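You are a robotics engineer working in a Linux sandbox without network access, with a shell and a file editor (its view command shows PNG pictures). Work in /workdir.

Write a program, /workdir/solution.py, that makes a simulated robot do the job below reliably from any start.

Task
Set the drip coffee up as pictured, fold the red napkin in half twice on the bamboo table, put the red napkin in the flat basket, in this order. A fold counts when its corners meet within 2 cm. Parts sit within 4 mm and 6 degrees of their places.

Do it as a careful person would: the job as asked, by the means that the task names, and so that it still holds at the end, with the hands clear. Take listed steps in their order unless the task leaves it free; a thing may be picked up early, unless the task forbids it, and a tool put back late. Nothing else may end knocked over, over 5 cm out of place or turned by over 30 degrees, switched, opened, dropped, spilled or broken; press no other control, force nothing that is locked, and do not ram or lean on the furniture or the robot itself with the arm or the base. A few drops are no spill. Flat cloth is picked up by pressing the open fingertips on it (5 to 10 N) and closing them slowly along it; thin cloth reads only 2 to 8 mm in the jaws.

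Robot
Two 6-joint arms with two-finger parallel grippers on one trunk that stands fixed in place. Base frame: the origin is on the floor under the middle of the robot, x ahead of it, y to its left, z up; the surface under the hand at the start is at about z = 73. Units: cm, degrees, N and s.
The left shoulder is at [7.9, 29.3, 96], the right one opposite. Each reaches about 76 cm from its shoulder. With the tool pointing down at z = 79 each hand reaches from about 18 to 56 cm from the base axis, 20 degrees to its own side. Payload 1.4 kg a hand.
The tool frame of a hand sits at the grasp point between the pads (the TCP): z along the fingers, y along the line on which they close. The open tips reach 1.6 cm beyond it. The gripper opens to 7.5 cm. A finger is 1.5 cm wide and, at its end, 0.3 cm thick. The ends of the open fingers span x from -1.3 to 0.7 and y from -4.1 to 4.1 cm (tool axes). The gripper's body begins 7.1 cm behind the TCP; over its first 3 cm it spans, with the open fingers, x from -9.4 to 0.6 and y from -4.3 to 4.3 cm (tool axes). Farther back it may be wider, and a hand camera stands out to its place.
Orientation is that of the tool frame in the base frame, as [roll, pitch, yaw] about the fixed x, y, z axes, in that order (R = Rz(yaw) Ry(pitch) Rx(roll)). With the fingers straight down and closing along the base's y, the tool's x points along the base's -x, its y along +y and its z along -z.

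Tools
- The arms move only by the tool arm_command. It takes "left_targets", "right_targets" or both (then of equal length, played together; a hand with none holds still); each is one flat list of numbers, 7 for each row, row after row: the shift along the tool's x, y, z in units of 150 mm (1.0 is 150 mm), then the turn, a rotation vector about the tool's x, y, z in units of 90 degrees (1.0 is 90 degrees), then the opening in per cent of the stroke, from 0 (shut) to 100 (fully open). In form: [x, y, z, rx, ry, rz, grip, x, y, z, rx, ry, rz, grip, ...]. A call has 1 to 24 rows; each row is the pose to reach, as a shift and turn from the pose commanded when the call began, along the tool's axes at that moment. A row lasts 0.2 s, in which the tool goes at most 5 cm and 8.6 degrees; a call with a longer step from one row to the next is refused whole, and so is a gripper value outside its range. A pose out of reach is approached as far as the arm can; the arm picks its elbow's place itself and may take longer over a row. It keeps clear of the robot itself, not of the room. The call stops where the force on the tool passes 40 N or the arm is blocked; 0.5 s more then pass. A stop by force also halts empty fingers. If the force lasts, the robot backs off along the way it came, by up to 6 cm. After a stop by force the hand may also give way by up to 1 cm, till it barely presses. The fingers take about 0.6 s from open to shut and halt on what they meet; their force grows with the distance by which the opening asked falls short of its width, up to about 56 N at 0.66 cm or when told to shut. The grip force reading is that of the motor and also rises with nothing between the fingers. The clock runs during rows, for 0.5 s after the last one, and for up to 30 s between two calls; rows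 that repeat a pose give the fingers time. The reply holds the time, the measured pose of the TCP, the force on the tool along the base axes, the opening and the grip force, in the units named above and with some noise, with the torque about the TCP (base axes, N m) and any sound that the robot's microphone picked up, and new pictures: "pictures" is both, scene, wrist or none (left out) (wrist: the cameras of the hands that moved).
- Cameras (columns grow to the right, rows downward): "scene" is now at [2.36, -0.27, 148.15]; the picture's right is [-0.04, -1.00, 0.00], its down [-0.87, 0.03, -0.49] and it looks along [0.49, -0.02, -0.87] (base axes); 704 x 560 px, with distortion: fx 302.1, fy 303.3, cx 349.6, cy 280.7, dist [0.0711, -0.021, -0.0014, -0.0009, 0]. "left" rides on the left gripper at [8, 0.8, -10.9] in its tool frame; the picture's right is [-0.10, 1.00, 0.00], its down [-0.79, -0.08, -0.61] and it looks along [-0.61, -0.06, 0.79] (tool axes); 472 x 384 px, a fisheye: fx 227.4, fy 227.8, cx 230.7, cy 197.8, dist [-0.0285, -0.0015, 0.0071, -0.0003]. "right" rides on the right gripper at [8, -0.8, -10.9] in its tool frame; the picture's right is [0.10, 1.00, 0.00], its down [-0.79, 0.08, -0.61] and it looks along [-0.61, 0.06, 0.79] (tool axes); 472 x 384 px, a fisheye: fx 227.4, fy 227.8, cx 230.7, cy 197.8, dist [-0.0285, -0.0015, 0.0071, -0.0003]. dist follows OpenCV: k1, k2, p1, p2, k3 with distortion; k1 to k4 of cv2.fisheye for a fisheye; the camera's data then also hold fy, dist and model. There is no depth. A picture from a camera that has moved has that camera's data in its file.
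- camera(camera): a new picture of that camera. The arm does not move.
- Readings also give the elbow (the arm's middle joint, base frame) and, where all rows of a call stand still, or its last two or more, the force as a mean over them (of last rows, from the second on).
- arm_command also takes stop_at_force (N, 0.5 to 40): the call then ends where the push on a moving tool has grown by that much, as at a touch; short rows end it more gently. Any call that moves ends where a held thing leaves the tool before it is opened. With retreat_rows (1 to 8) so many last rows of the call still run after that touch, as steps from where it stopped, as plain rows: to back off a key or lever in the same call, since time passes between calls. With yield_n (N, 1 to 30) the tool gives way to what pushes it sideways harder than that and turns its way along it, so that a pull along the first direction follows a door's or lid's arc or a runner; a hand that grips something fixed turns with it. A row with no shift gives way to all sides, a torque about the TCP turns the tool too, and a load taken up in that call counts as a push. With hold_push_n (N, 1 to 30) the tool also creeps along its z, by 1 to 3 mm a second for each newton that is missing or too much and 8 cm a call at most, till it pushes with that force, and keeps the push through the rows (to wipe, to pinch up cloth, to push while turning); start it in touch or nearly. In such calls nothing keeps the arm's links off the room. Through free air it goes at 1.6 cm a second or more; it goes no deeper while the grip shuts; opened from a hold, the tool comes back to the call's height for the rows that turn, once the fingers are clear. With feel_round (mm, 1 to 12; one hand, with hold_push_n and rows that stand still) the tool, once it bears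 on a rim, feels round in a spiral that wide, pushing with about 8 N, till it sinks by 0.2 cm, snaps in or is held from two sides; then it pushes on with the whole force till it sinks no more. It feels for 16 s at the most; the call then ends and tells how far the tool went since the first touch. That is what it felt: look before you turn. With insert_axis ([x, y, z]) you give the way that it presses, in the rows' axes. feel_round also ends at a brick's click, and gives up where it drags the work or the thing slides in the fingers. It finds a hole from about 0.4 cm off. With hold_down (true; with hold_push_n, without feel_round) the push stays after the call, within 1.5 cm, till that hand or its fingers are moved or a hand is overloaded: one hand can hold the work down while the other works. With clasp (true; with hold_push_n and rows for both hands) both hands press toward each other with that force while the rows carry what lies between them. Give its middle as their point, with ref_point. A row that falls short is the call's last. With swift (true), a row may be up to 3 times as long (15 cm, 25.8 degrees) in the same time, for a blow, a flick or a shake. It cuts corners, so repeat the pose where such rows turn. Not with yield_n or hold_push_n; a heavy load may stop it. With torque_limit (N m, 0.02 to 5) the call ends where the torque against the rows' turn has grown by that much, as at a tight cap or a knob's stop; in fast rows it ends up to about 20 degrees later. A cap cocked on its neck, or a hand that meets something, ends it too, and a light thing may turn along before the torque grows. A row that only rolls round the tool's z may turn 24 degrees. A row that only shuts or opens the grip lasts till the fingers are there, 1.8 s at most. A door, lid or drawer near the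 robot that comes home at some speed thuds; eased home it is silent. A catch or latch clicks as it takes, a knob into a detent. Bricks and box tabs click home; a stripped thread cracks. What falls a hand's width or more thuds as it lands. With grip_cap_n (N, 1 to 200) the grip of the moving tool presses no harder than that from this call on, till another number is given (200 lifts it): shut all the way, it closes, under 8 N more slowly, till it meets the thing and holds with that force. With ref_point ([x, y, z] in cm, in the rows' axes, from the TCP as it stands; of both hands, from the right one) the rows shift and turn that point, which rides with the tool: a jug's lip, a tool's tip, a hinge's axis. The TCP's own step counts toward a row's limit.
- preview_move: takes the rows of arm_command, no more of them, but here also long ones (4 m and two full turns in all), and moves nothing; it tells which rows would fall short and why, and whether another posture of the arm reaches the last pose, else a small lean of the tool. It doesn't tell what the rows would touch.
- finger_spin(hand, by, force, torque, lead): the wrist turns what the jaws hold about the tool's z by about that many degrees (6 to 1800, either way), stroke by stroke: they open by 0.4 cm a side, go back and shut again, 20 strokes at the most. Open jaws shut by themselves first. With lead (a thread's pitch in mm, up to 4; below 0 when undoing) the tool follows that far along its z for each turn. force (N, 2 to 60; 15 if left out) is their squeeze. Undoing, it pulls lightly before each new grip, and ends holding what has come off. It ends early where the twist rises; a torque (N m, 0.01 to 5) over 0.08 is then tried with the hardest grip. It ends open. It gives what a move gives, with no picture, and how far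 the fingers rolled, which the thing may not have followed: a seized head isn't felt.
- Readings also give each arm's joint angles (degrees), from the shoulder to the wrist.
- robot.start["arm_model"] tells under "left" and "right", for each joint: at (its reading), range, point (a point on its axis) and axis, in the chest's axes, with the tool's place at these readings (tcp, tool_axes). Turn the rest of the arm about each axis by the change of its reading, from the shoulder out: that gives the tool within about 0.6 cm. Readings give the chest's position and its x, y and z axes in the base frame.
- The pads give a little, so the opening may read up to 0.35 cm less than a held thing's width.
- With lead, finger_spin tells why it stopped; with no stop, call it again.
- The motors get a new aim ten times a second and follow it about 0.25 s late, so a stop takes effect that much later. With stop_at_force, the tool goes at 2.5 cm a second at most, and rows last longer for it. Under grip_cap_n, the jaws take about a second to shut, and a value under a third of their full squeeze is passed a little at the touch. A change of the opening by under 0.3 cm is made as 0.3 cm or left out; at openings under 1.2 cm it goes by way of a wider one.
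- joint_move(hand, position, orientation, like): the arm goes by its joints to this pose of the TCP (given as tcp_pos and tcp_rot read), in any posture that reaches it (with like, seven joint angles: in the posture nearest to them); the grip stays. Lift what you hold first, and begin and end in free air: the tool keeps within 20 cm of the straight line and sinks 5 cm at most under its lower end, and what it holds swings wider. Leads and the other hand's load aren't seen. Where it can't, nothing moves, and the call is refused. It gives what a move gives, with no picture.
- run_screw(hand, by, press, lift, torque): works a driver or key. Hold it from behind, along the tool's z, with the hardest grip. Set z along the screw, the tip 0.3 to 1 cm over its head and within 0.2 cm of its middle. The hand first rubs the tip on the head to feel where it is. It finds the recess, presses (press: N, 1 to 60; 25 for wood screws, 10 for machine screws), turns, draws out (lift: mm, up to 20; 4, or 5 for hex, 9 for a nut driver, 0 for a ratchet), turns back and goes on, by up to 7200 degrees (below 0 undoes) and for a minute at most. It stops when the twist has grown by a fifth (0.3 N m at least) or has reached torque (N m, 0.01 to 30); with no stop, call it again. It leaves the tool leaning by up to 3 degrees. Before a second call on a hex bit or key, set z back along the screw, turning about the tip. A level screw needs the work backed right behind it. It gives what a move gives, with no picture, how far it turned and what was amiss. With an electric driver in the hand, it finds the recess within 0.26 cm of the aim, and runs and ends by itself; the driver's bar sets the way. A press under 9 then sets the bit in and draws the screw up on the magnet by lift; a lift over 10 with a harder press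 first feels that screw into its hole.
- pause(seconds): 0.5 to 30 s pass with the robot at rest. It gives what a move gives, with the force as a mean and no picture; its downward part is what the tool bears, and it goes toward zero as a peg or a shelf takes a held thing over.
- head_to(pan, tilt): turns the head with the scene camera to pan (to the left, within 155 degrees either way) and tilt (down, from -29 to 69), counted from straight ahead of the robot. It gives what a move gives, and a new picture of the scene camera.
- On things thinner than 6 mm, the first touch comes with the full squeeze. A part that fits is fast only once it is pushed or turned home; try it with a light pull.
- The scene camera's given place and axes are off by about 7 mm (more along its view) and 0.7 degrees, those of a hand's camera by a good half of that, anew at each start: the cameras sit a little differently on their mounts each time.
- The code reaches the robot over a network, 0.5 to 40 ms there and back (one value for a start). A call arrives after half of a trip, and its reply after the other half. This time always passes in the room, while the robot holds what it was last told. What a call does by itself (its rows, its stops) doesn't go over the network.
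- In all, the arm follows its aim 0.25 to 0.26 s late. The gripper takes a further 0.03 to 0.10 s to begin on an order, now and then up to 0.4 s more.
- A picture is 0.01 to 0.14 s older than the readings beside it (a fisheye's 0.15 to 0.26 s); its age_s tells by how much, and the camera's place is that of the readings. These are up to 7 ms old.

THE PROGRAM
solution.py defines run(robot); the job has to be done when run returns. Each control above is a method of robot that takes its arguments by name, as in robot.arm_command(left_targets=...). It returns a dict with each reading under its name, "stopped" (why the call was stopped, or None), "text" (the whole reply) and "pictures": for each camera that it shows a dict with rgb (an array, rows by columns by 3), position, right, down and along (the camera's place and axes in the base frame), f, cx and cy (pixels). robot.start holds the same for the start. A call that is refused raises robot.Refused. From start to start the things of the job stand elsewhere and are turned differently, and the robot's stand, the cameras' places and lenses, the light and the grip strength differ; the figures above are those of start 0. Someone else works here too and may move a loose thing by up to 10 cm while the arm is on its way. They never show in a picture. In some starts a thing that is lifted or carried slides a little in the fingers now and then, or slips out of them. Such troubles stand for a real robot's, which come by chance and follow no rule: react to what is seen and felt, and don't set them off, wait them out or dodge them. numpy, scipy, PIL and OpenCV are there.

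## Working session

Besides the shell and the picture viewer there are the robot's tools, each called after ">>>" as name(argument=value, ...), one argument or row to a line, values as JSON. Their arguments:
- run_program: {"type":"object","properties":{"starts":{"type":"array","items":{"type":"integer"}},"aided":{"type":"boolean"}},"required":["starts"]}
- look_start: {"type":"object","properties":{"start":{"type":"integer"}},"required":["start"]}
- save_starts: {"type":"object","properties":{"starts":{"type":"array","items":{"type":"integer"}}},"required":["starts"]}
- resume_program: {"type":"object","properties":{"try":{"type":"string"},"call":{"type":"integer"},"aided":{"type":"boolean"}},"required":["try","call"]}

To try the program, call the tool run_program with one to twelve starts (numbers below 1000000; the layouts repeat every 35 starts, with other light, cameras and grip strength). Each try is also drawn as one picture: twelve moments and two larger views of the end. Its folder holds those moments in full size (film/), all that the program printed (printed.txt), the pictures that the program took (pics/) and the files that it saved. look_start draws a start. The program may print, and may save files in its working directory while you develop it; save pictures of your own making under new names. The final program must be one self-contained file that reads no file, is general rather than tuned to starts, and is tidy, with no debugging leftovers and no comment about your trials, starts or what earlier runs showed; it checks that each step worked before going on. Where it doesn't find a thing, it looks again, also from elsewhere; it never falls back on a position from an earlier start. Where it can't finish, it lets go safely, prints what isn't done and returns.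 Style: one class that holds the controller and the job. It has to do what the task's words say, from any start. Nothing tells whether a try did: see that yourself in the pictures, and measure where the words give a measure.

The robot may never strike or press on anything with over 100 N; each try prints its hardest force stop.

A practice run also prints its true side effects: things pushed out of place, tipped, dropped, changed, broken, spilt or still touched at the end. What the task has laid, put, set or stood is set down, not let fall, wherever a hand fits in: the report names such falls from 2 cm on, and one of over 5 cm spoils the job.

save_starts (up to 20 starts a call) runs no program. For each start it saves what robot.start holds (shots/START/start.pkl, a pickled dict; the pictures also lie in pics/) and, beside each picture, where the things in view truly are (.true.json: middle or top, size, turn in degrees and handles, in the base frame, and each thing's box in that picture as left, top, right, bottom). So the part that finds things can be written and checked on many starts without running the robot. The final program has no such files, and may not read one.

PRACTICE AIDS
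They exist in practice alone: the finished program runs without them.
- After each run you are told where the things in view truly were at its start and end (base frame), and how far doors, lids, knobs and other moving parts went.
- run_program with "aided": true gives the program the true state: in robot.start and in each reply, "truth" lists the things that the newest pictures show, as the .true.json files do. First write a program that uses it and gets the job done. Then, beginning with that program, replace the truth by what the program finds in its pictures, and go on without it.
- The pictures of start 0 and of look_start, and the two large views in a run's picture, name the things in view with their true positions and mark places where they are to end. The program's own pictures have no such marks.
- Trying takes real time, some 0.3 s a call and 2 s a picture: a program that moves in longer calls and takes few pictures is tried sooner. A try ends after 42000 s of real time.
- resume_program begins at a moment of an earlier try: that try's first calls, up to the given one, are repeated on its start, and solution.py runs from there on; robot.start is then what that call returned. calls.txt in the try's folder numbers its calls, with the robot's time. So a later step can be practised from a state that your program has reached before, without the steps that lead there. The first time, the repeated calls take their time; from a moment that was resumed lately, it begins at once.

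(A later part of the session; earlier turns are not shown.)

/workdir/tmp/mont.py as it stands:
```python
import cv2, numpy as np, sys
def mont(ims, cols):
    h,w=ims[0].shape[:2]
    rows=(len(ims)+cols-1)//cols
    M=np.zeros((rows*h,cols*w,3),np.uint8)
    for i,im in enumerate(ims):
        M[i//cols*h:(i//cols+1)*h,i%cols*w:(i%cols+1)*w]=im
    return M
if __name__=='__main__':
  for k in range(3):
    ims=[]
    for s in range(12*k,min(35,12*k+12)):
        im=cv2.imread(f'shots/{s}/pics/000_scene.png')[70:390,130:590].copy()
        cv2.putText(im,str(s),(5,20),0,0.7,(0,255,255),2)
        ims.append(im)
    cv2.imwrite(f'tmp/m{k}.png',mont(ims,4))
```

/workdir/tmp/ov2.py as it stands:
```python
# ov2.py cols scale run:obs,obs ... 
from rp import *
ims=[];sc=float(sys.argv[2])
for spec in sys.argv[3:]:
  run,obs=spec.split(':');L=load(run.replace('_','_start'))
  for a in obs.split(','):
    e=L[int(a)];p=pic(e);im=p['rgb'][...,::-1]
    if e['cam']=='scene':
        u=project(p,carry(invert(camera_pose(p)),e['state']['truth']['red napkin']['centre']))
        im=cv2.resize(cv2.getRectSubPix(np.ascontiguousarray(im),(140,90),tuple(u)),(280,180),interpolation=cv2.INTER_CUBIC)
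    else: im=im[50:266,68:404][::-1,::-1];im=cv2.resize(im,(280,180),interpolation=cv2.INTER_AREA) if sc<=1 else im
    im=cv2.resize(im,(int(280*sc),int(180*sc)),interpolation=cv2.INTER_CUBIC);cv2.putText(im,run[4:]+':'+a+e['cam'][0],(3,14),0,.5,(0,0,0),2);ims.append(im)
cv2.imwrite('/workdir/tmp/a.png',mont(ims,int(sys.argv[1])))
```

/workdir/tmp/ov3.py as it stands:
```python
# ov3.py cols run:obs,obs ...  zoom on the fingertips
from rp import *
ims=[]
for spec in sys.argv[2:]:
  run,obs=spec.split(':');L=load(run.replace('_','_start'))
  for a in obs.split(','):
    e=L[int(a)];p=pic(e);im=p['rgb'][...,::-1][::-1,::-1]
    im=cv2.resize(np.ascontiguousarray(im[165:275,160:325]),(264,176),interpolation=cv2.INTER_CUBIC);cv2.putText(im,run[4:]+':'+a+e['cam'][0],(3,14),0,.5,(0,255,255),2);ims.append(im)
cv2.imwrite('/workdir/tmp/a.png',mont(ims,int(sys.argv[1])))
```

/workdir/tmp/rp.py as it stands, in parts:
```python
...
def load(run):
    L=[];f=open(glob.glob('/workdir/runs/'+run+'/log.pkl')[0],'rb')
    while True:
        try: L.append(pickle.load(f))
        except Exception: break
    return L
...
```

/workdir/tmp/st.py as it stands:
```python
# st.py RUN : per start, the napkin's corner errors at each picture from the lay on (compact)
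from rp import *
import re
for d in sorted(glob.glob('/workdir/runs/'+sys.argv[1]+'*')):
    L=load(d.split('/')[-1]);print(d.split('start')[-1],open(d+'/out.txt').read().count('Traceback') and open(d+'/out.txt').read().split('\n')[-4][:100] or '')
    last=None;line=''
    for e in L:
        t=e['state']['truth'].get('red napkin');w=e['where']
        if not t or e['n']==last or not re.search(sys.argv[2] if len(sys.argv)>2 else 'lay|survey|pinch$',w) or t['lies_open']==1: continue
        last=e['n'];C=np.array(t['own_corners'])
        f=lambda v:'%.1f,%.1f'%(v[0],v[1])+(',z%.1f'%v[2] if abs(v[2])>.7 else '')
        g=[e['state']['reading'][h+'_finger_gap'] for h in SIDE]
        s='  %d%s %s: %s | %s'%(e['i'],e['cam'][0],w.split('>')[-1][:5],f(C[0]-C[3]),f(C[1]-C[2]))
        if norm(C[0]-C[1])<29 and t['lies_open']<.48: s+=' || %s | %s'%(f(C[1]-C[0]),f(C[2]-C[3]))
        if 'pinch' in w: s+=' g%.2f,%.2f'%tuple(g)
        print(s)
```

```bash
cd /workdir; cat src/50_class.py
```

```text
# ---------------------------------------------------------------- the controller and the job

# The filter's blocks of six numbers, each with its mean and standard deviation at the start. A joint's
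# error is an offset, a sag under its load, a lag behind its last motion, and a play that any move renews.
ARM_ERRORS = {'offset': ([0] * 6, [1.5, 1.5, 1.5, 2, 2, 3]),
              'sag': ([0, 0.03, 0.1, 0.8, 0.8, 0], [0, 0.12, 0.25, 0.7, 0.7, 0.2]),
              'lag': ([0.12, 0.03, 0.03, 0, 0.05, 0.05], [0.06, 0.05, 0.06, 0.06, 0.07, 0.05]),
              'play': ([0] * 6, [0.07, 0.08, 0.1, 0.2, 0.25, 0.15]),
              'mount': ([0] * 6, [0.25, 0.25, 0.45, 0.4, 0.4, 0.4])}
BLOCKS = {'scene': ([0] * 6, [0.7, 0.7, 1.0, 0.7, 0.7, 0.7]), 'glance': ([0] * 6, [0.08] * 6),
          **{(hand, kind): prior for hand in SIDE for kind, prior in ARM_ERRORS.items()},
          **{name: ([0] * 6, [0] * 6) for name in (*RINGS, 'napkin')}}
SLOT = {key: slice(6 * i, 6 * i + 6) for i, key in enumerate(BLOCKS)}
# The share of a thing's edges that a picture has to show for it to count as seen.
SEEN = {'server': 0.6, 'phin': 0.5, 'lid': 0.55, 'tea': 0.5, 'press': 0.5, 'pot': 0.45, 'tumbler': 0.4,
        'basket': 0.45, 'napkin': 0.55}
# The score that a search's find has to reach.
FOUND = {'server': 0.5, 'phin': 0.35, 'lid': 0.45, 'tea': 0.18, 'press': 0.38, 'pot': 0.25, 'tumbler': 0.24, 'basket': 0.38}


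class Job:
    """A step that can't be done raises RuntimeError; the job then lets go, looks again and tries anew."""

    def __init__(self, robot):
        self.robot, self.reading = robot, robot.start
        self.x = np.concatenate([mean for mean, _ in BLOCKS.values()]).astype(float)
        self.spread = np.diag(np.concatenate([sigma for _, sigma in BLOCKS.values()]) ** 2)
        self.anchor, self.holder, self.fixtures, self.missed = {}, {}, {'table': shift(z=TABLE)}, set()
        self.aim = {hand: self.read(hand) for hand in SIDE}
        self.gap = {hand: self.reading[hand + '_finger_gap'] for hand in SIDE}
        self.q = {hand: joints(hand, self.read(hand)) for hand in SIDE}
        self.loads = {hand: joint_loads(hand, self.q[hand]) for hand in SIDE}
        self.sense = {hand: np.zeros(6) for hand in SIDE}
        self.mount = {hand: invert(self.read(hand)) @ camera_pose(robot.start['pictures'][hand]) for hand in SIDE}
        self.pictures, self.seen, self.placed, self.adrift = {}, set(), [], set()

    # ------------------------------------------------------------ the belief

    def read(self, hand):
        roll, pitch, yaw = self.reading[hand + '_tcp_rot']
        return shift(*self.reading[hand + '_tcp_pos']) @ turn(2, yaw) @ turn(1, pitch) @ turn(0, roll)

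    def joint_errors(self, hand, x, loads):
        offset, sag, lag, play = (x[SLOT[hand, kind]] for kind in ('offset', 'sag', 'lag', 'play'))
        return offset + sag * loads - lag * self.sense[hand] + play

    def tool(self, hand, x=None):
        """Where the hand truly is."""
        x = self.x if x is None else x
        return links(hand, self.q[hand] + self.joint_errors(hand, x, self.loads[hand]))[-1]

    def reading_for(self, hand, pose):
        """What the hand reads when it truly is at pose."""
        q = joints(hand, pose)
        return links(hand, q - self.joint_errors(hand, self.x, joint_loads(hand, q)))[-1]

    def eye(self, camera, x=None):
        x = self.x if x is None else x
        if camera == 'scene':
            return self.pictures['scene']['pose'] @ twist(x[SLOT['scene']] + x[SLOT['glance']])
        return self.tool(camera, x) @ self.mount[camera] @ twist(x[SLOT[camera, 'mount']])

    def pose(self, name, x=None):
        x = self.x if x is None else x
        local = self.anchor[name] @ twist(x[SLOT[name]])
        return self.tool(self.holder[name], x) @ local if self.holder.get(name) else local

    def poses(self):
        return {**self.fixtures, **{name: self.pose(name) for name in self.anchor}}

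    def columns(self, *owners):
        """The filter's entries that belong to these things, hands or cameras."""
        owners += ('glance',) * ('scene' in owners) + tuple(self.holder.get(owner) for owner in owners)
        return [i for key, slot in SLOT.items() if (key if isinstance(key, str) else key[0]) in owners
                for i in range(slot.start, slot.stop)]

    def learn(self, miss, *owners):
        """Updates the filter with the knowledge that miss(x) is a standard normal error."""
        prior = self.x
        for _ in range(3):
            value, slope = derive(miss, self.x, self.columns(*owners))
            gain = np.linalg.solve(slope @ self.spread @ slope.T + np.eye(len(value)), slope @ self.spread).T
            before, self.x = self.x, prior - gain @ (value - slope @ (self.x - prior))
            if abs(self.x - before).max() < 0.3:
                break
        rest = np.eye(len(prior)) - gain @ slope
        self.spread = rest @ self.spread @ rest.T + gain @ gain.T

    def forget(self, key, kept, sigma):
        """Keeps only a share of what is known of a block, and adds new doubt."""
        slot, kept = SLOT[key], np.broadcast_to(kept, 6)
        self.x[slot] *= kept
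        self.spread[slot] *= kept[:, None]
        self.spread[:, slot] *= kept
        self.spread[slot, slot] += np.diag(np.square(sigma))

    def put(self, name, pose, sigma):
        self.anchor[name], self.holder[name] = pose, None
        self.forget(name, 0, sigma)

    def loosen(self, name, slide, angle):
        """Allows for a thing's having moved: over its support, or between the pads."""
        if self.holder[name]:
            lever = invert(self.anchor[name]) @ shift(*PAD)
            slope = derive(lambda v: untwist(lever @ twist(v) @ invert(lever)), np.zeros(6), range(6))[1]
            slope *= [slide, 0.005, slide, angle / 10, angle, angle / 10]
            self.spread[SLOT[name], SLOT[name]] += slope @ slope.T
        elif self.pose(name)[2, 3] > TABLE + 0.6:
            self.forget(name, 1, [slide / 2, slide / 2, slide / 2, angle, angle, 0])
        else:
            self.forget(name, 1, [slide, slide, 0, 0, 0, angle])

    def hand_over(self, name, holder):
        """Lets a thing ride with a hand from now on, or with none."""
        def local(x):
            return (invert(self.tool(holder, x)) if holder else np.eye(4)) @ self.pose(name, x)

        anchor, change = local(self.x), np.eye(len(self.x))
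        change[SLOT[name]] = derive(lambda x: untwist(invert(anchor) @ local(x)), self.x, self.columns(name, holder))[1]
        self.spread = change @ self.spread @ change.T
        self.x[SLOT[name]] = 0
        self.anchor[name], self.holder[name] = anchor, holder

    def note(self, reply):
        self.reading = reply
        for hand in SIDE:
            q = joints(hand, self.read(hand))
            moved, self.q[hand] = q - self.q[hand], q
            if abs(moved).max() > 0.12:
                self.loads[hand] = joint_loads(hand, q)
                self.sense[hand] = np.clip(self.sense[hand] + moved / 0.2, -1, 1)
                kept = np.exp(-abs(moved) / 1.0 - 0.1)
                self.forget((hand, 'play'), kept, np.sqrt(1 - kept ** 2) * ARM_ERRORS['play'][1])
                self.forget((hand, 'offset'), 1, np.full(6, 0.015 * np.sqrt(abs(moved).max())))
                for name in (name for name, holder in self.holder.items() if holder == hand):
                    self.loosen(name, 0.02 + 0.003 * abs(moved).max(), 0.2 + 0.03 * abs(moved).max())

    # ------------------------------------------------------------ looking

    def develop(self, camera, picture):
        picture = self.pictures[camera] = dict(picture, planes=colour_planes(picture['rgb']))
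        if camera == 'scene':
            picture.update(pose=camera_pose(picture), clear=np.ones(picture['planes'].shape[:2], np.float32))
            self.forget('glance', 0, BLOCKS['glance'][1])
        else:
            tool = invert(self.eye(camera)) @ self.tool(camera)
            picture['clear'] = hand_mask(picture, tool, self.reading[camera + '_finger_gap'])
        picture['tint'] = table_tint(picture)
        return picture

    def register(self, picture, relative, edges_at, enough, *owners):
        """Fits edges whose pose in the camera's frame is relative(x), and learns from them if enough are found."""
        guess = relative(self.x)
        slope = derive(lambda x: untwist(invert(guess) @ relative(x)), self.x, self.columns(*owners))[1]
        pose, share, evidence = fit_edges(picture, guess, slope @ self.spread @ slope.T, edges_at)
        if share >= enough:
            self.learn(lambda x: evidence[0] @ untwist(invert(pose) @ relative(x)) - evidence[1], *owners)
        return share >= enough

    def see_fingers(self, hand, picture):
        """Learns from the fingers' outline how the camera sits on the hand."""
        picture = dict(picture, planes=colour_planes(picture['rgb']), clear=np.ones(picture['rgb'].shape[:2], 'f4'))
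        edges = finger_edges(self.reading[hand + '_finger_gap'])
        return self.register(picture, lambda x: invert(self.mount[hand] @ twist(x[SLOT[hand, 'mount']])),
                             lambda _: edges, 0.6, hand)

    def see(self, camera, name):
        """Looks for a thing in a camera's last picture: True if seen, False if it isn't there, None if unsure."""
        picture, eye, poses = self.pictures[camera], self.eye(camera), self.poses()

        def edges_at(pose):
            edges = unhidden_edges(name, {**poses, name: eye @ pose}, eye[:3, 3])
            if len(edges) == 0:
                return edges
            return edges[sample(picture['clear'], project(picture, carry(pose, edges[:, :3]))) > 0.9]

        def relative(x):
            return invert(self.eye(camera, x)) @ self.pose(name, x)

        guess = relative(self.x)
        shown, whole = len(edges_at(guess)), len(thing_edges(name, invert(guess)[:3, 3]))
        if shown < max(10, 0.3 * whole):
            return None
        if self.register(picture, relative, edges_at, SEEN[name], camera, name):
            return True
        if name in self.placed or shown < 0.6 * whole and not self.holder[name]:
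            return None
        spread = self.spread.copy()
        self.loosen(name, 0.8, 6)
        if self.register(picture, relative, edges_at, SEEN[name] + 0.1, camera, name):
            return True
        self.spread = spread
        return False

    def observe(self, camera, picture):
        """Updates the belief from a picture, and returns the things that it showed."""
        self.develop(camera, picture)
        results = {name: self.see(camera, name) for name in SEEN if name in self.anchor}
        self.seen = {name for name, result in results.items() if result}
        self.missed = self.missed - self.seen | {name for name, result in results.items() if result is False}
        return self.seen

    def survey(self):
        """Parks the hands and finds with the scene camera what is not where it was thought to be."""
        for pan, tilt, aside in ((-6, 58, 0), (-14, 62, 5), (4, 54, 8)):
            for hand in SIDE:
                self.park(hand, aside)
            self.note(self.robot.head_to(pan=pan, tilt=tilt))
            seen = self.observe('scene', self.reading['pictures']['scene'])
            lost = [name for name in FOUND if name not in seen and name not in self.placed and not self.holder.get(name)]
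            for name in list(lost):
                others = {other: self.pose(other) for other in self.anchor if other not in lost}
                for score, pose in find_on_table(self.pictures['scene'], self.eye('scene'), name):
                    middle = np.append(carry(pose, [0, 0, 0.6]), 1.0)
                    if score > FOUND[name] and all(distance(middle, *other) > 0 for other in others.items()):
                        self.put(name, pose, [1, 1, 0.02, 0.1, 0.1, 3])
                        self.see('scene', name)
                        self.missed.discard(name)
                        lost.remove(name)
                        break
            if not lost:
                return
        raise RuntimeError('not found: ' + ', '.join(lost))

    # ------------------------------------------------------------ moving

    def play(self, rows, look=False, **options):
        """Sends rows of (commanded pose, opening in cm) for one or both hands; tells whether all of them ran."""
        count = len(next(iter(rows.values())))
        for first in range(0, count, 24):
            targets = {}
            for hand, line in rows.items():
                back = invert(self.aim[hand])
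                targets[hand + '_targets'] = [
                    float(value) for pose, gap in line[first:first + 24]
                    for value in (*untwist(back @ pose) / np.repeat([15, 90], 3), np.clip(100 * gap / STROKE, 0, 100))]
            last = first + 24 >= count
            self.note(self.robot.arm_command(pictures='wrist' if look and last else 'none', **targets, **options))
            cut = self.reading['stopped'] or 'out of reach' in self.reading['text']
            for hand, line in rows.items():
                self.aim[hand], self.gap[hand] = line[first:first + 24][-1]
                if cut or 'hold_push_n' in options:
                    self.aim[hand] = self.read(hand)
                    self.adrift.add(hand)
            for name, holder in self.holder.items():
                if holder and self.gap[holder] == 0 and not self.holds(holder, name):
                    self.hand_over(name, None)
                    self.put(name, shift(*self.pose(name)[:2, 3], TABLE), [2, 2, 0.02, 0.1, 0.1, 3])
                    self.missed.add(name)
                    raise RuntimeError(f'the {name} slipped out of the fingers')
            if cut:
                return False
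        for hand in rows if look else []:
            self.observe(hand, self.reading['pictures'][hand])
        return True

    def settle(self, hand):
        """Makes the commanded pose known again after a call that left it unknown. For free air only."""
        if hand in self.adrift:
            self.aim[hand] = self.read(hand)
            with contextlib.suppress(self.robot.Refused):
                self.note(self.robot.joint_move(hand=hand, position=self.reading[hand + '_tcp_pos'],
                                                orientation=self.reading[hand + '_tcp_rot'],
                                                like=self.reading[hand + '_joint angles']))
                self.adrift.discard(hand)

    def glide(self, ways, gap=None, speed=3.0, look=False, rest=0, **options):
        """Moves hands together through commanded poses, easing into and out of each."""
        rows = {hand: [] for hand in ways}
        for leg in range(len(next(iter(ways.values())))):
            ends = {hand: ([self.aim[hand]] + way)[leg:leg + 2] for hand, way in ways.items()}
            if all(abs(a - b).max() < 1e-3 for a, b in ends.values()):
                continue
            cruise = max(steps_between(a, b, speed, 2.7 * speed) for a, b in ends.values())
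            pace = np.minimum(1, (np.minimum(np.arange(cruise + 2), np.arange(cruise + 2)[::-1]) + 1) / 3)
            pace = pace if cruise > 1 else np.ones(1)
            for hand, (a, b) in ends.items():
                rows[hand] += [blend(a, b, share) for share in np.cumsum(pace) / pace.sum()]
        for hand, line in rows.items():
            line += [ways[hand][-1]] * max(rest, 2 * look, len(line) == 0)
        return self.play({hand: [(pose, self.gap[hand] if gap is None else gap) for pose in line]
                          for hand, line in rows.items()}, look, **options)

    def go(self, hand, *poses, **options):
        """Moves a hand through true poses."""
        return self.glide({hand: [self.reading_for(hand, pose) for pose in poses]}, **options)

    def nudge(self, hand, pose, wiggle=0.0, **options):
        """Corrects a hand by what it lacks of a true pose nearby, so that friction is made up for.

        The command never lies more than a light push under the hand. A wiggle circles round it on the way.
        """
        wanted = self.reading_for(hand, pose)
        lead = untwist(invert(wanted) @ self.aim[hand] @ invert(self.tool(hand)) @ pose)
        lead *= np.repeat([min(1, 1.0 / (norm(lead[:3]) + 1e-9)), min(1, 1.0 / (norm(lead[3:]) + 1e-9))], 3)
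        aim = wanted @ twist(lead)
        aim[2, 3] = max(aim[2, 3], self.read(hand)[2, 3] - 1.1)
        if wiggle:
            phases = np.linspace(0, np.pi, 22)
            way = [shift(*wiggle * np.sin(a) ** 0.5 * turn(2, np.degrees(6 * a))[:2, 0]) @ aim for a in phases[:-1]]
            return self.play({hand: [(pose, self.gap[hand]) for pose in way + [aim] * 3]}, **options)
        return self.glide({hand: [aim]}, **{'speed': 0.7, **options})

    def load(self, hand):
        for name, holder in self.holder.items():
            if holder == hand:
                return name, invert(self.tool(hand)) @ self.pose(name)
        return None

    def travel(self, hand, goal, spared=(), **options):
        """Takes a hand to a true pose, over whatever stands between."""
        gap = max(self.reading[hand + '_finger_gap'], options.get('gap') or 0)
        way, _ = plan_route(hand, self.tool(hand), goal, gap, self.poses(), spared, self.load(hand))
        if hand in self.adrift or options.get('gap', STROKE) < gap - 0.1:
            self.go(hand, way.pop(0))
            self.settle(hand)
        if not self.go(hand, *way, **options):
            raise RuntimeError('the arm did not get to where it was sent')

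    def park(self, hand, aside=0):
        """Takes a hand out of the scene camera's way; what it holds stays upright."""
        goal = tool_pose([22 - aside / 2, -(41 + aside) * SIDE[hand], 100], -20 * SIDE[hand])
        if self.load(hand):
            lean = np.degrees(np.arccos(-self.tool(hand)[2, 2]))
            goal = tool_pose([28, -(50 + aside) * SIDE[hand], 93], -40 * SIDE[hand], lean)
        if norm((self.tool(hand) - goal)[:3, 3]) > 3.5:
            self.travel(hand, goal)

    def fingers(self, hand, gap, rows=3, **options):
        line = [(self.aim[hand], value) for value in np.linspace(self.reading[hand + '_finger_gap'], gap, rows + 1)[1:]]
        return self.play({hand: line + line[-1:] * 2}, **options)
```

```bash
cd /workdir/tmp; python3 ov2.py 3 1.6 022_216:28,55,67 022_219:28,55,67 022_222:28,55,67 022_227:28,55,67 022_233:28,55,67 022_243:28,55,67
```

```text
(no output)
```

View /workdir/tmp/a.png

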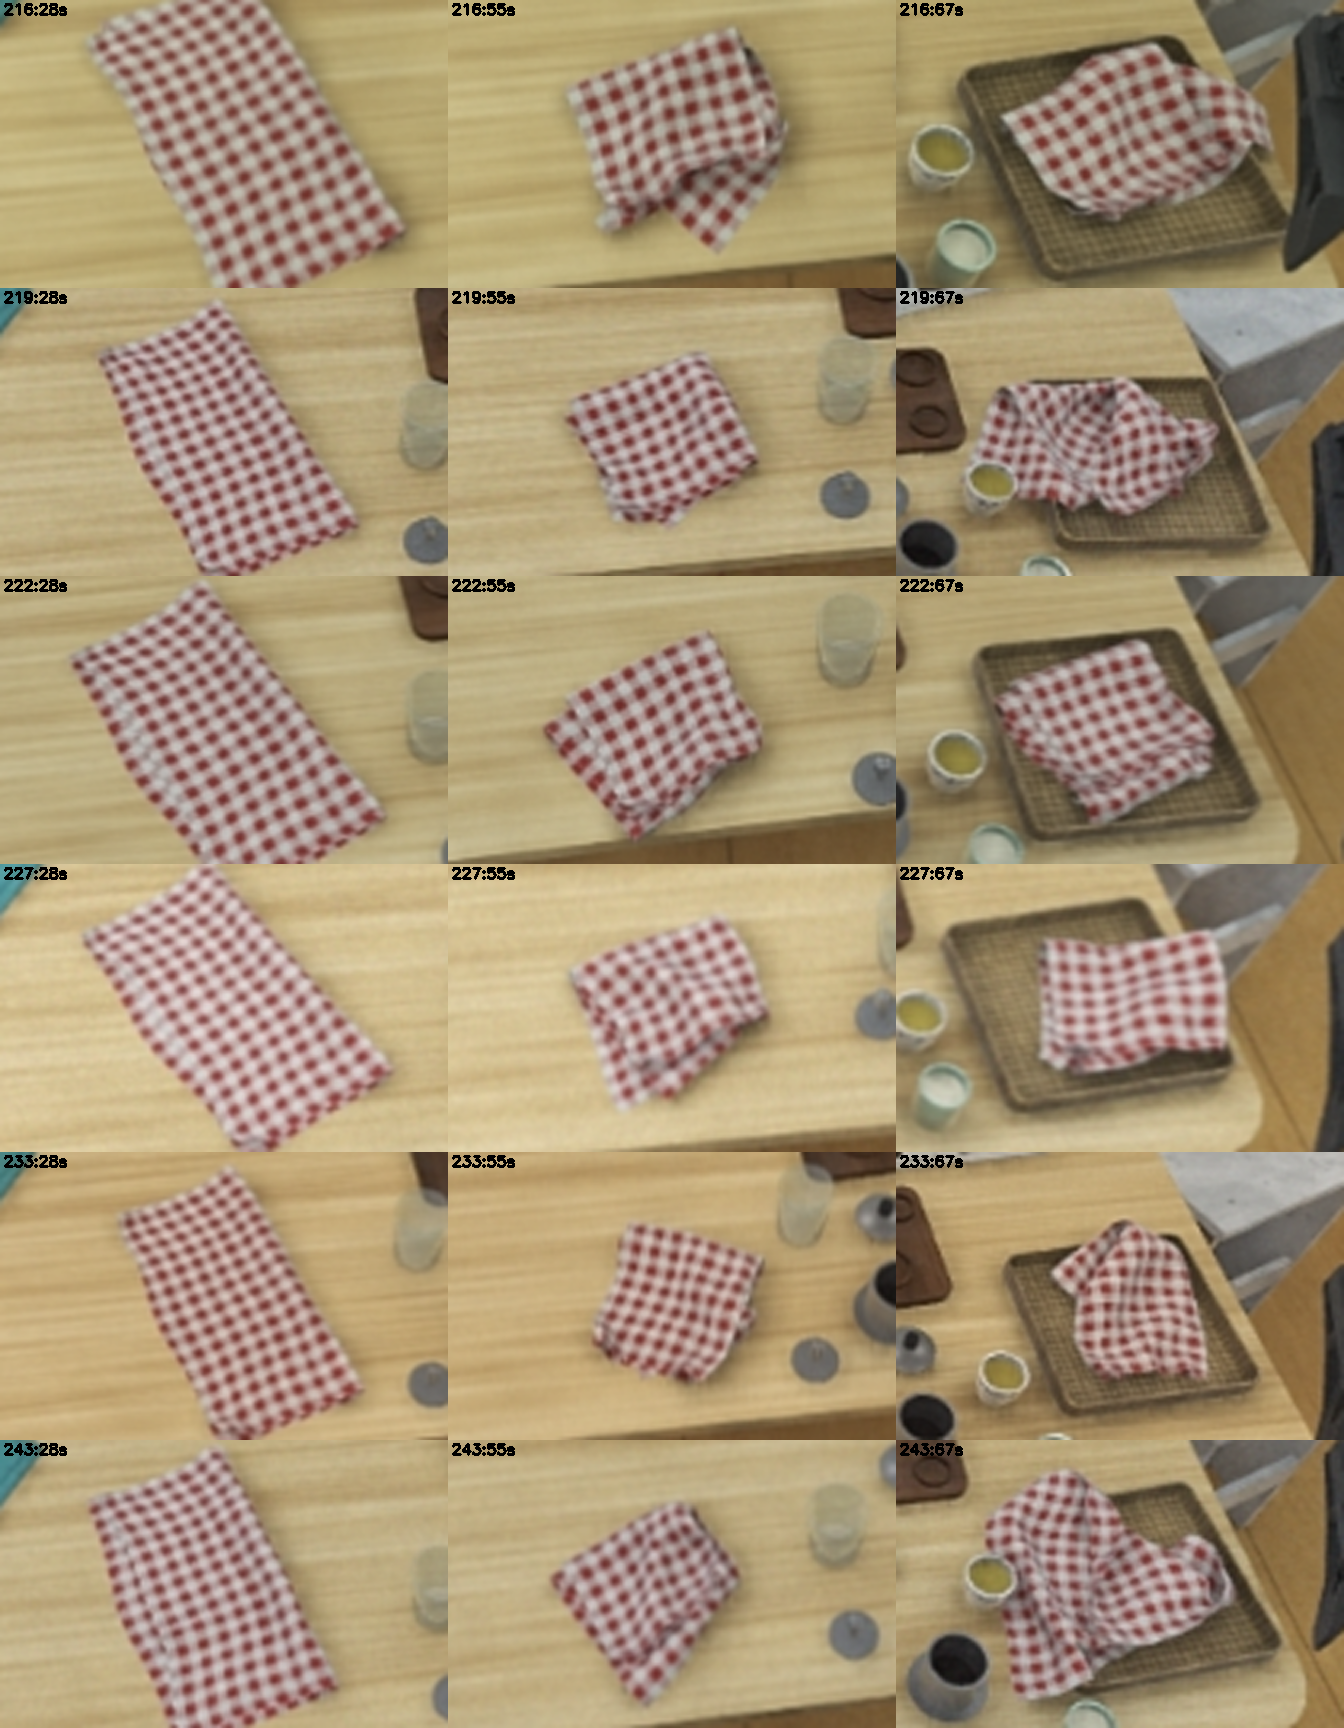

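```bash
cd /workdir/tmp; python3 - <<'E'
from rp import *
L=load('022_start227')
print(' '.join('%d%s:%s'%(e['i'],e['cam'][0],e['where'].split('>')[-1][:4]) for e in L))
E
python3 ov3.py 6 022_227:4,22,24,9,23,25 022_219:4,22,24,9,23,25 022_243:4,22,24,9,23,25 022_216:4,22,24,9,23,25
```

```text
0s:surv 1s:surv 2l:trav 3l:pinc 4l:pinc 5l:pinc 6l:pinc 7r:trav 8r:pinc 9r:pinc 10r:pinc 11r:pinc 12l:lead 13r:lead 14l:lead 15r:lead 16l:lead 17r:lead 18l:lead 19r:lead 20l:lead 21r:lead 22l:lead 23r:lead 24l:rele 25r:rele 26l:rele 27r:rele 28s:surv 29l:trav 30l:pinc 31l:pinc 32l:pinc 33l:pinc 34r:trav 35r:pinc 36r:pinc 37r:pinc 38r:pinc 39l:lead 40r:lead 41l:lead 42r:lead 43l:lead 44r:lead 45l:lead 46r:lead 47l:lead 48r:lead 49l:lead 50r:lead 51l:rele 52r:rele 53l:rele 54r:rele 55s:surv 56r:trav 57r:pinc 58r:pinc 59r:pinc 60r:pinc 61r:lead 62r:lead 63r:lead 64r:lead 65r:rele 66r:rele 67s:surv
```

View /workdir/tmp/a.png

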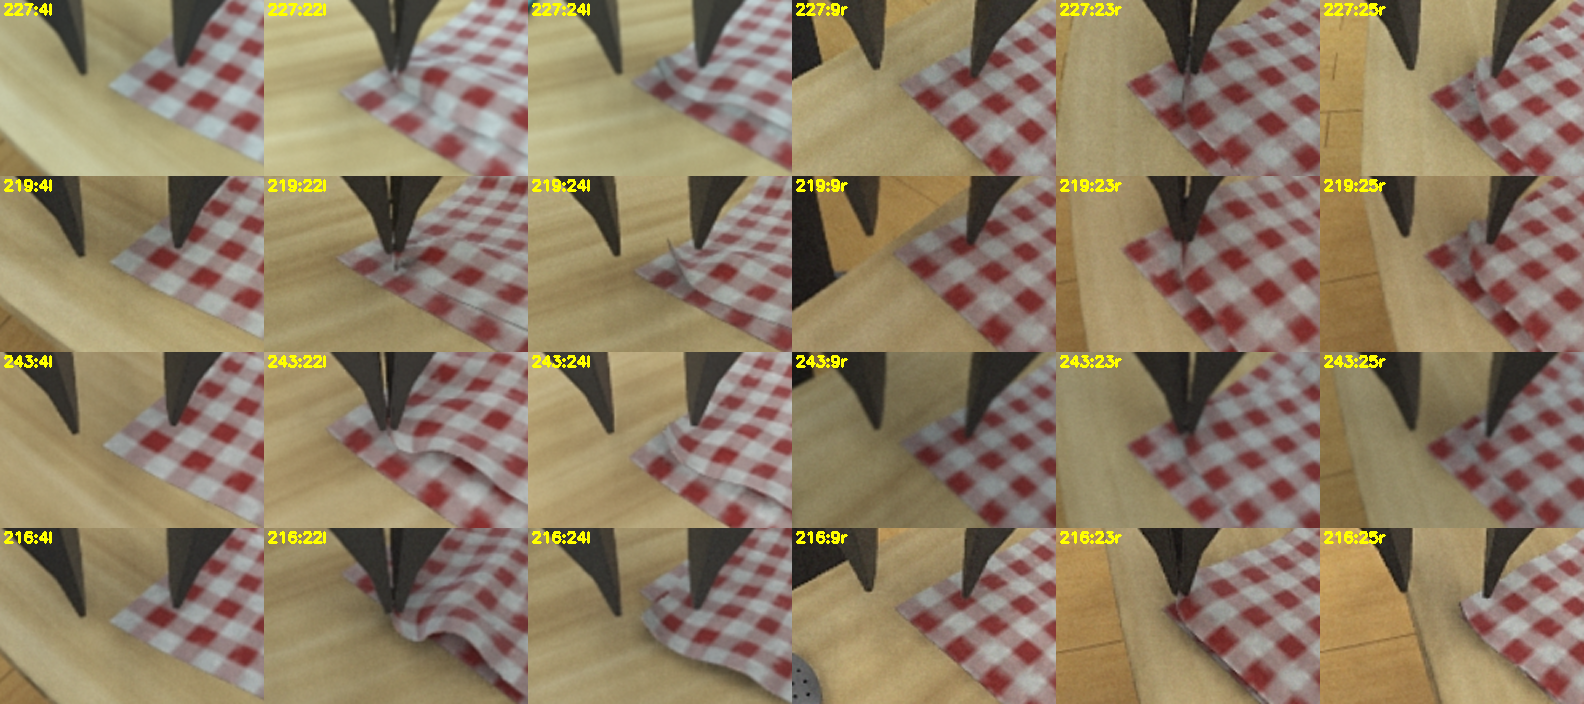

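```bash
cd /workdir/tmp; python3 ov2.py 5 1.15 022_216:39,41,43,45,47 022_219:39,41,43,45,47 022_233:39,41,43,45,47 022_227:39,41,43,45,47 022_222:39,41,43,45,47; grep -h NAP ../runs/022_start216/out.txt | sed -n '38,48p' | cut -c1-150
```

```text
    NAP 39 l 0>3 [-1.1  4.   2.9] 1>2 [0.3 0.8 0.4] 3>2 [  0.6   1.3 -29.2] 0>1 [ -0.8   4.5 -26.7] FR [ 35.1  10.1 103.8] FL [35.7 11.4 74.6] 0.12
    NAP 40 r 0>3 [-1.1  4.   2.9] 1>2 [0.3 0.8 0.4] 3>2 [  0.6   1.3 -29.2] 0>1 [ -0.8   4.5 -26.7] FR [ 35.1  10.1 103.8] FL [35.7 11.4 74.6] 0.12
    NAP 41 l 0>3 [0.1 4.7 2.9] 1>2 [0.3 0.8 0.4] 3>2 [  0.7   1.8 -29.1] 0>1 [  0.5   5.7 -26.6] FR [ 27.2   6.8 103.5] FL [27.9  8.6 74.4] 0.13
    NAP 42 r 0>3 [0.1 4.7 2.9] 1>2 [0.3 0.8 0.4] 3>2 [  0.7   1.8 -29.1] 0>1 [  0.5   5.7 -26.6] FR [ 27.2   6.8 103.5] FL [27.9  8.6 74.4] 0.13
    NAP 43 l 0>3 [2.7 8.5 0. ] 1>2 [0.3 0.8 0.4] 3>2 [-17.4  -8.7 -11.9] 0>1 [-15.   -1.  -12.3] FR [44.6 13.6 85. ] FL [27.2  4.9 73.1] 0.32
    NAP 44 r 0>3 [2.7 8.5 0. ] 1>2 [0.3 0.8 0.4] 3>2 [-17.4  -8.7 -11.9] 0>1 [-15.   -1.  -12.3] FR [44.6 13.6 85. ] FL [27.2  4.9 73.1] 0.32
    NAP 45 l 0>3 [2.7 8.6 0. ] 1>2 [0.3 0.8 0.4] 3>2 [-12.6  -8.3  -9.3] 0>1 [-10.2  -0.5  -9.7] FR [39.8 13.1 82.4] FL [27.2  4.8 73.1] 0.3
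    NAP 46 r 0>3 [2.7 8.6 0. ] 1>2 [0.3 0.8 0.4] 3>2 [-12.6  -8.3  -9.3] 0>1 [-10.2  -0.5  -9.7] FR [39.8 13.1 82.4] FL [27.2  4.8 73.1] 0.3
    NAP 47 l 0>3 [2.8 8.8 0. ] 1>2 [0.3 0.8 0.4] 3>2 [-7.1 -7.8 -5.7] 0>1 [-4.6  0.2 -6.1] FR [34.2 12.4 78.8] FL [27.1  4.6 73.1] 0.28
    NAP 48 r 0>3 [2.8 8.8 0. ] 1>2 [0.3 0.8 0.4] 3>2 [-7.1 -7.8 -5.7] 0>1 [-4.6  0.2 -6.1] FR [34.2 12.4 78.8] FL [27.1  4.6 73.1] 0.28
    NAP 49 l 0>3 [3.5 8.8 0. ] 1>2 [0.3 0.8 0.5] 3>2 [-4.6 -6.2 -2.5] 0>1 [-1.4  1.8 -3. ] FR [30.9 10.9 75.6] FL [26.3  4.7 73.1] 0.25
```

View /workdir/tmp/a.png

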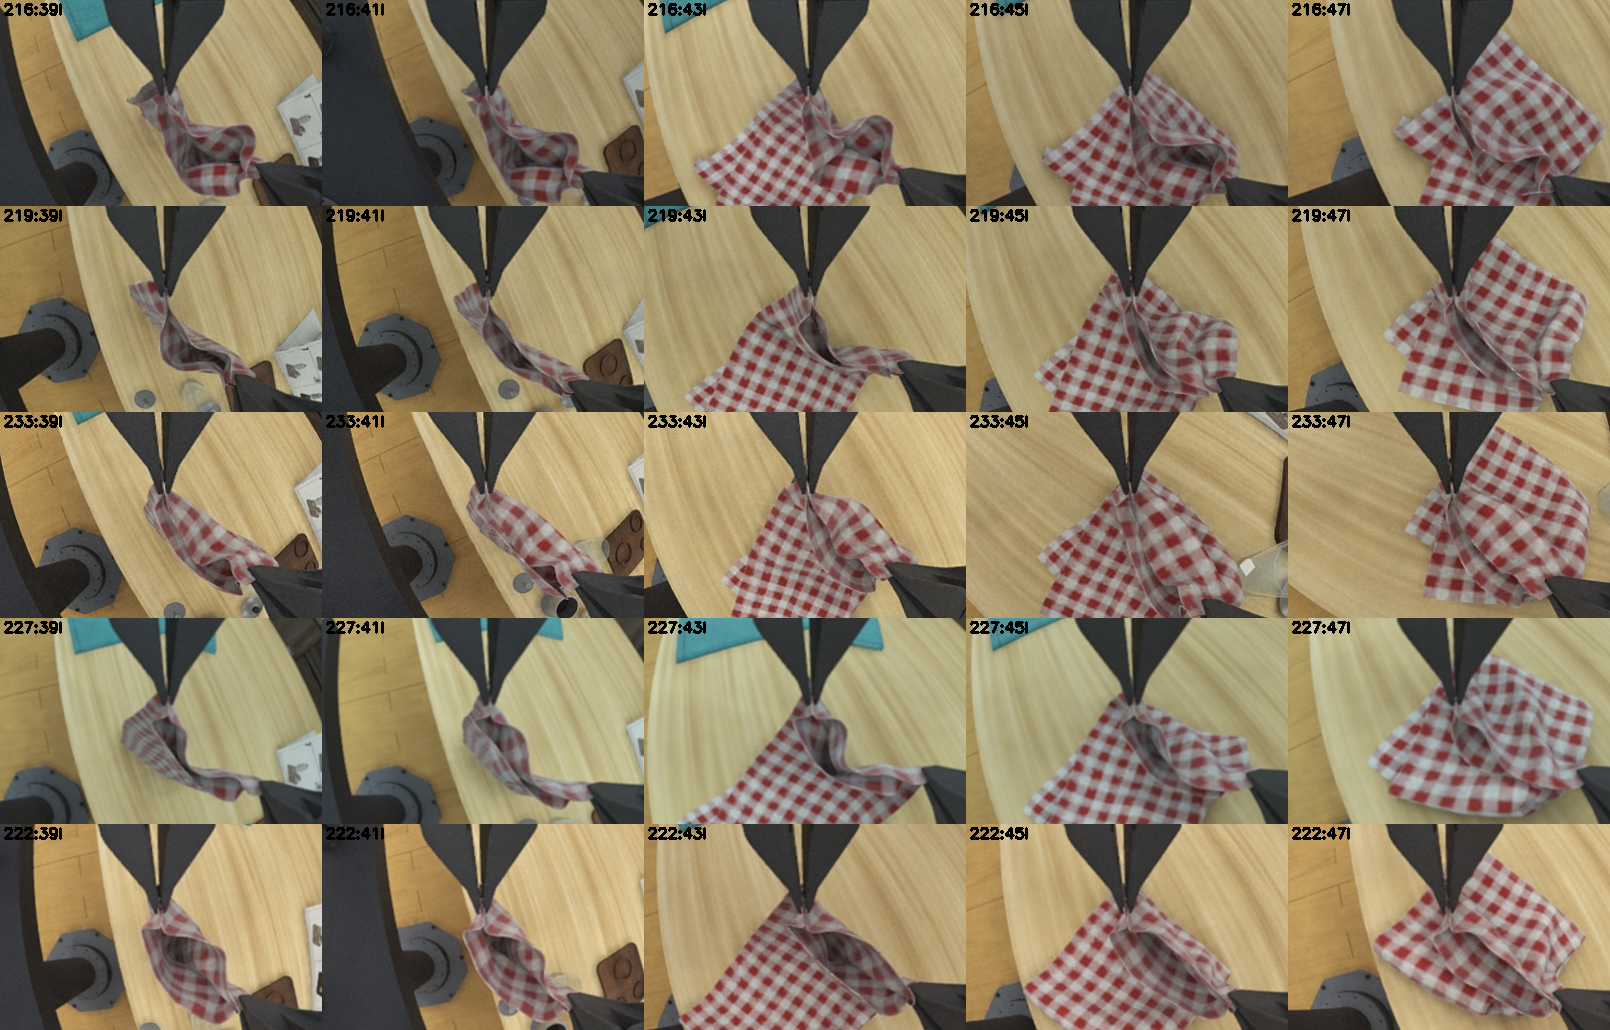

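```bash
cd /workdir/tmp; python3 st.py 018 'survey' | cut -c1-110; python3 st.py 019 'survey' | cut -c1-110; sed -n 1,200p 70_tent_v2.txt | grep -n "def \|gap\|hold_push" | head -50
```

```text
76 RuntimeError: the fingers did not catch the napkin
77 RuntimeError: the fingers did not catch the napkin
78 
  26s surve: -0.5,2.4 | -2.5,0.7
  39s surve: 0.5,0.7 | -4.5,0.2 || -1.3,-5.0,z-1.5 | 3.7,-4.5,z-1.4
  51s surve: -2.2,-2.4 | -3.7,-4.7 || 2.9,-1.6 | 4.4,0.7
93 RuntimeError: the fingers did not catch the napkin
96 RuntimeError: the fingers did not catch the napkin
99 
  26s surve: -0.7,1.1 | -2.2,1.0
  39s surve: -4.5,-1.1 | -1.6,-1.3 || 3.9,-4.9 | 1.0,-4.7
  52s surve: -3.3,-0.5 | -5.1,-2.1 || -2.4,-4.8 | -0.6,-3.2
111 
  22s surve: -1.1,-0.7,z1.2 | -2.6,-0.1,z1.5
  36s surve: -0.1,-0.8 | -2.3,2.4 || -1.5,1.0,z1.0 | 0.7,-2.2,z1.1
  46s surve: 0.3,8.8,z-3.1 | -1.7,7.0,z-3.4 || 0.9,-4.6 | 2.9,-2.8
117 
  23s surve: -3.1,-0.5 | -1.5,0.3,z1.5
  36s surve: -0.7,-0.4 | -1.1,1.9,z-2.3 || -2.0,-1.1,z1.4 | -1.6,-3.4,z4.1
  47s surve: 6.1,3.4,z1.0 | -3.3,4.5,z0.8 || -3.1,-1.9 | 6.3,-3.0
126 
  24s surve: -4.4,-1.2 | -2.0,0.3,z1.5
  38s surve: -2.6,-1.2,z0.7 | 0.5,1.0,z-1.2 || 3.7,-0.3 | 0.6,-2.5,z1.4
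  48s surve: 3.6,-1.9 | -6.0,4.1 || -4.6,-1.0 | 5.0,-7.0
128 RuntimeError: the fingers did not catch the napkin
  21s surve: -0.5,-0.5,z1.4 | -1.6,0.4,z1.5
131 
  25s surve: -3.9,-1.3 | -11.5,0.2,z0.7 || -3.4,-28.5 | 4.2,-30.0
  38s surve: -3.6,-1.2 | -17.7,13.7,z1.2 || -7.6,-3.7,z0.7 | 6.5,-18.6
  49s surve: -8.6,7.7 | -11.8,16.3,z2.0 || -0.8,-1.9,z1.6 | 2.4,-10.5
138 
  23s surve: -6.5,-1.0,z1.1 | -3.3,0.0,z1.4
  36s surve: -5.9,-1.3,z1.2 | -4.3,14.1,z3.7 || 3.4,-1.9,z2.5 | 1.8,-17.3
  46s surve: -0.9,12.4 | -0.6,10.0 || 5.4,-13.8 | 5.1,-11.4
4:    def find_napkin(self):
14:    def find_open_napkin(self):
24:    def spot_corners(self, hands, within=3.0):
43:    def reach(self, hand, frame, x, z, both, roll=0.0):
50:    def sweep(self, frames, *spots, roll=0.0, **options):
57:    def pinch(self, frames, gap, force, scoop=0.0, roll=0.0):
65:            self.travel(hand, self.reach(hand, frames()[hand], 0, 11, both, roll), gap=gap, look=True)
76:        self.play({hand: [(self.aim[hand], gap)] * 6 for hand in hands}, hold_push_n=force, grip_cap_n=200)
79:            gaps = {hand: self.reading[hand + '_finger_gap'] for hand in hands}
80:            shares = [*np.linspace(0, 1, int(max(gaps.values()) / V['step']) + 2)[1:], 1]
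81:            if self.play({hand: [(shift(*frame[:3, 0] * share * gaps[hand] / 2 * scoop) @ self.aim[hand], gaps[hand] * (1 - share))
82:                                 for share in shares] for hand, frame in frames().items()}, look=True, hold_push_n=force):
84:        self.glide({hand: [shift(z=5) @ self.aim[hand]] for hand in hands}, gap=0, speed=1.2, look=True)
87:        if min(self.reading[hand + '_finger_gap'] for hand in hands) < 0.09:
90:    def hoist(self, hands, height):
94:    def lay(self, frames, length, floor=0.0):
100:        self.glide({hand: [self.aim[hand]] for hand in frames}, gap=V['open'], rest=4, look=True)
105:    def first_fold(self):
106:        def frames():
112:        self.pinch(frames, V['gap1'], 7)
115:        self.lay({hand: shift(max(self.edge + 19, 42), y - SIDE[hand] * (15.1 - V['side']), TABLE) for hand in SIDE}, 15.2 - V['gap1'] / 2)
117:    def second_fold(self):
118:        def frames():
124:        self.pinch(frames, V['gap2'], V['force2'])
127:        self.lay({V['hand']: shift(x + V['along'], y - 5, TABLE) @ turn(2, -90)}, 15.2 - V['gap2'] / 2)
129:    def stow(self):
132:        self.pinch(lambda: {'right': hem_frame(*self.corners[1:3], 0) @ shift(V['gap3'] / 2 - 0.6)}, V['gap3'], V['force3'], V['scoop'], V['roll'])
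135:        self.lay({'right': shift(x, y - 3, TABLE) @ turn(2, -90)}, 15.2 - V['gap3'])
```

```bash
cd /workdir/tmp; cat ../src/10_geom.py | sed -n 1,200p; cat rp.py
```

```text
"""Sets up the drip coffee, folds the red napkin twice and lays it in the flat basket.

The arms' readings are off by degrees, so one Kalman filter holds the errors of the arms and the
cameras together with the poses of the things. Each picture updates it by fitting the things' edges.
Units are cm and degrees; a pose is a 4 x 4 matrix.
"""
import contextlib
import itertools

import cv2
import numpy as np
from numpy.linalg import norm

TABLE = 73.0
SIDE = {'left': -1, 'right': 1}
JOINT_LOW = np.array([-148, -88, 14, -88, 2, -118])
JOINT_HIGH = np.array([173, 118, 175, 88, 178, 118])
STROKE = 7.5
TIP = 1.6


# ---------------------------------------------------------------- poses and the arm's kinematics

def turn(axis, angle):
    c, s = np.cos(np.radians(angle)), np.sin(np.radians(angle))
    i, j = (axis + 1) % 3, (axis + 2) % 3
    pose = np.eye(4)
    pose[i, i], pose[i, j], pose[j, i], pose[j, j] = c, -s, s, c
    return pose


def shift(x=0.0, y=0.0, z=0.0):
    pose = np.eye(4)
    pose[:3, 3] = x, y, z
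    return pose


def invert(pose):
    back = np.eye(4)
    back[:3, :3] = pose[:3, :3].T
    back[:3, 3] = -pose[:3, 3] @ pose[:3, :3]
    return back


def carry(pose, points):
    return np.asarray(points) @ pose[:3, :3].T + pose[:3, 3]


def twist(vector):
    """The pose for a shift and a rotation vector."""
    pose = shift(*vector[:3])
    pose[:3, :3] = cv2.Rodrigues(np.radians(np.asarray(vector[3:], float)))[0]
    return pose


def untwist(pose):
    axis = np.array([pose[2, 1] - pose[1, 2], pose[0, 2] - pose[2, 0], pose[1, 0] - pose[0, 1]]) / 2
    sine = max(norm(axis), 1e-12)
    angle = np.degrees(np.arctan2(sine, (np.trace(pose) - 2) / 2))
    return np.concatenate([pose[:3, 3], axis * angle / sine])


def blend(start, end, share):
    return start @ twist(untwist(invert(start) @ end) * share)


def heading(vector):
    return np.degrees(np.arctan2(vector[1], vector[0]))


def tool_pose(point, yaw, lean=0.0):
    """Fingers down, then leaning so that they point toward the heading yaw."""
    return shift(*point) @ turn(2, yaw) @ turn(1, 180 - lean)


FLANGE_TO_TOOL = shift(16.63, 0, -4.4) @ turn(1, 90)


def links(hand, q):
    """The poses of the arm's six joints and of the tool."""
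    s = SIDE[hand]
    steps = [shift(6, -30 * s, 96) @ turn(2, s * q[0]), shift(2) @ turn(1, q[1]),
             shift(z=26.4) @ turn(1, q[2] - 90), shift(24.5, 0, 6) @ turn(1, q[3]),
             shift(7.4) @ turn(2, s * (90 - q[4])), turn(0, s * q[5]), FLANGE_TO_TOOL]
    return list(itertools.accumulate(steps, np.matmul))


def joints(hand, pose):
    """The joint angles for a tool pose; out of reach, the elbow is straight."""
    s = SIDE[hand]
    wrist = shift(-6, 30 * s, -96) @ pose @ invert(FLANGE_TO_TOOL)
    swing = heading(wrist[:2, 3])
    wrist = turn(2, -swing) @ wrist
    yaw, pitch = np.degrees(np.arcsin(np.clip(wrist[1, 0], -1, 1))), heading([wrist[0, 0], -wrist[2, 0]])
    roll = heading((turn(2, -yaw) @ turn(1, -pitch) @ wrist)[1:3, 1])
    out, _, up = wrist[:3, 3] - [2, 0, 0] - 7.4 * turn(1, pitch)[:3, 0]
    upper, fore = 26.4, np.hypot(24.5, 6)
    bend = np.arccos(np.clip((out ** 2 + up ** 2 - upper ** 2 - fore ** 2) / (2 * upper * fore), -1, 1))
    shoulder = heading([up, out]) - heading([upper + fore * np.cos(bend), fore * np.sin(bend)])
    elbow = np.degrees(bend) + heading([24.5, 6])
    return np.array([s * swing, shoulder, elbow, pitch - shoulder - elbow + 90, 90 - s * yaw, s * roll])


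# The robot keeps balls of these radii round its wrist, gripper, fingers and camera clear of itself.
GUARD = np.array([6.5, 8.5, 8.8, 7, 4.4])


def guard_points(hand, q):
    chain = links(hand, q)
    return np.vstack([chain[3][:3, 3], chain[4][:3, 3], carry(chain[6], [[-4.4, 0, -9], [-2, 0, -3], [7, 0, -11]])])


def room_between(poses):
    """How far the two hands' guards keep apart."""
    left, right = (guard_points(hand, joints(hand, poses[hand])) for hand in SIDE)
    return (norm(left[:, None] - right, axis=2) - GUARD[:, None] - GUARD).min()


def body_room(hand, q):
    """How far the wrist and the hand keep from the robot's own cross beam and shoulder post."""
    points = guard_points(hand, q)
    beam = norm(np.maximum(abs(points - [0, 0, 83.2]) - [15, 42.5, 0.45], 0), axis=1)
    post = np.hypot(norm(points[:, :2] - [6, -30 * SIDE[hand]], axis=1) - 4, np.maximum(abs(points[:, 2] - 92) - 7, 0))
    return (np.minimum(beam, post) - GUARD).min()


def leeway(hand, pose):
    """Degrees to the nearest joint limit; the last of the elbow's stretch and the robot's body count as limits."""
    q = joints(hand, pose)
    return min((q - JOINT_LOW).min(), (JOINT_HIGH - q).min(), (q[2] - 26) / 2, 2 * body_room(hand, q) - 2)


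def joint_loads(hand, q):
    """The torques (N m) of the arm's own weight."""
    chain = links(hand, q)
    spots = [link[:3, 3] for link in chain]
    masses = [(1, 1.5, (spots[1] + spots[2]) / 2), (2, 1.0, (spots[2] + spots[3]) / 2),
              (3, 0.5, (spots[3] + spots[4]) / 2), (5, 0.9, carry(chain[6], [-3, 0, -9]))]
    s = SIDE[hand]
    loads = []
    for i, (axis, sign) in enumerate([(2, s), (1, 1), (1, 1), (1, 1), (2, -s), (0, s)]):
        lever = sum(kg * (middle - spots[i]) for link, kg, middle in masses if link >= i)
        loads.append(sign * chain[i][:3, axis] @ np.cross(lever, [0, 0, -0.0981]))
    return np.array(loads)


def derive(function, x, used, step=0.01):
    """A function's value and its Jacobian, which is worked out in the used columns only."""
    value = function(x)
    slope = np.zeros((len(value), len(x)))
    for i in used:
        moved = x.copy()
        moved[i] += step
        slope[:, i] = (function(moved) - value) / step
    return value, slope
import pickle,cv2,numpy as np,sys,glob,copy
sys.path.insert(0,'/workdir/tmp')
import core as c
from core import *
from mont import mont
from shapefit import drawfit,NM
np.set_printoptions(precision=2,suppress=True,linewidth=170)
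def load(run):
    L=[];f=open(glob.glob('/workdir/runs/'+run+'/log.pkl')[0],'rb')
    while True:
        try: L.append(pickle.load(f))
        except Exception: break
    return L
def pic(e): return dict(e['pic'],rgb=cv2.imdecode(e['png'],1))
def job(e):
    j=Job.__new__(Job);j.__dict__.update(copy.deepcopy(e['state']));j.pictures={};return j
def show(j,cam,sc=2,names=None):
    p=j.pictures[cam];P={n:j.pose(n) for n in j.anchor}
    return drawfit(p,p['rgb'],j.eye(cam),P,sc,names)
def crop(j,cam,name,im,sc,half=110,z=3):
    u=project(j.pictures[cam],carry(invert(j.eye(cam))@j.pose(name),[0,0,z]))
    x,y=int(u[0]*sc),int(u[1]*sc);h=int(half*sc)
    im=cv2.copyMakeBorder(im,h,h,h,h,0);return im[max(y,0):max(y,0)+2*h,max(x,0):max(x,0)+2*h]
if __name__=='__main__':
    L=load(sys.argv[1]);name=sys.argv[2];ims=[];sc=float(sys.argv[3]);half=int(sys.argv[4])
    for a in sys.argv[5:]:
        raw=a.endswith('r');e=L[int(a.rstrip('r'))];j=job(e);j.observe(e['cam'],pic(e))
        im=show(j,e['cam'],sc,['basket'] if raw else None)
        if raw: im=cv2.resize(pic(e)['rgb'][...,::-1],None,fx=sc,fy=sc,interpolation=cv2.INTER_CUBIC)
        if name!='all': im=crop(j,e['cam'],name,im,sc,half)
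        im=np.ascontiguousarray(im);cv2.putText(im,a,(5,20),0,.7,(0,255,255),2);ims.append(im)
    cv2.imwrite('/workdir/tmp/a.png',mont(ims,max(1,min(len(ims),1400//ims[0].shape[1]))))
```

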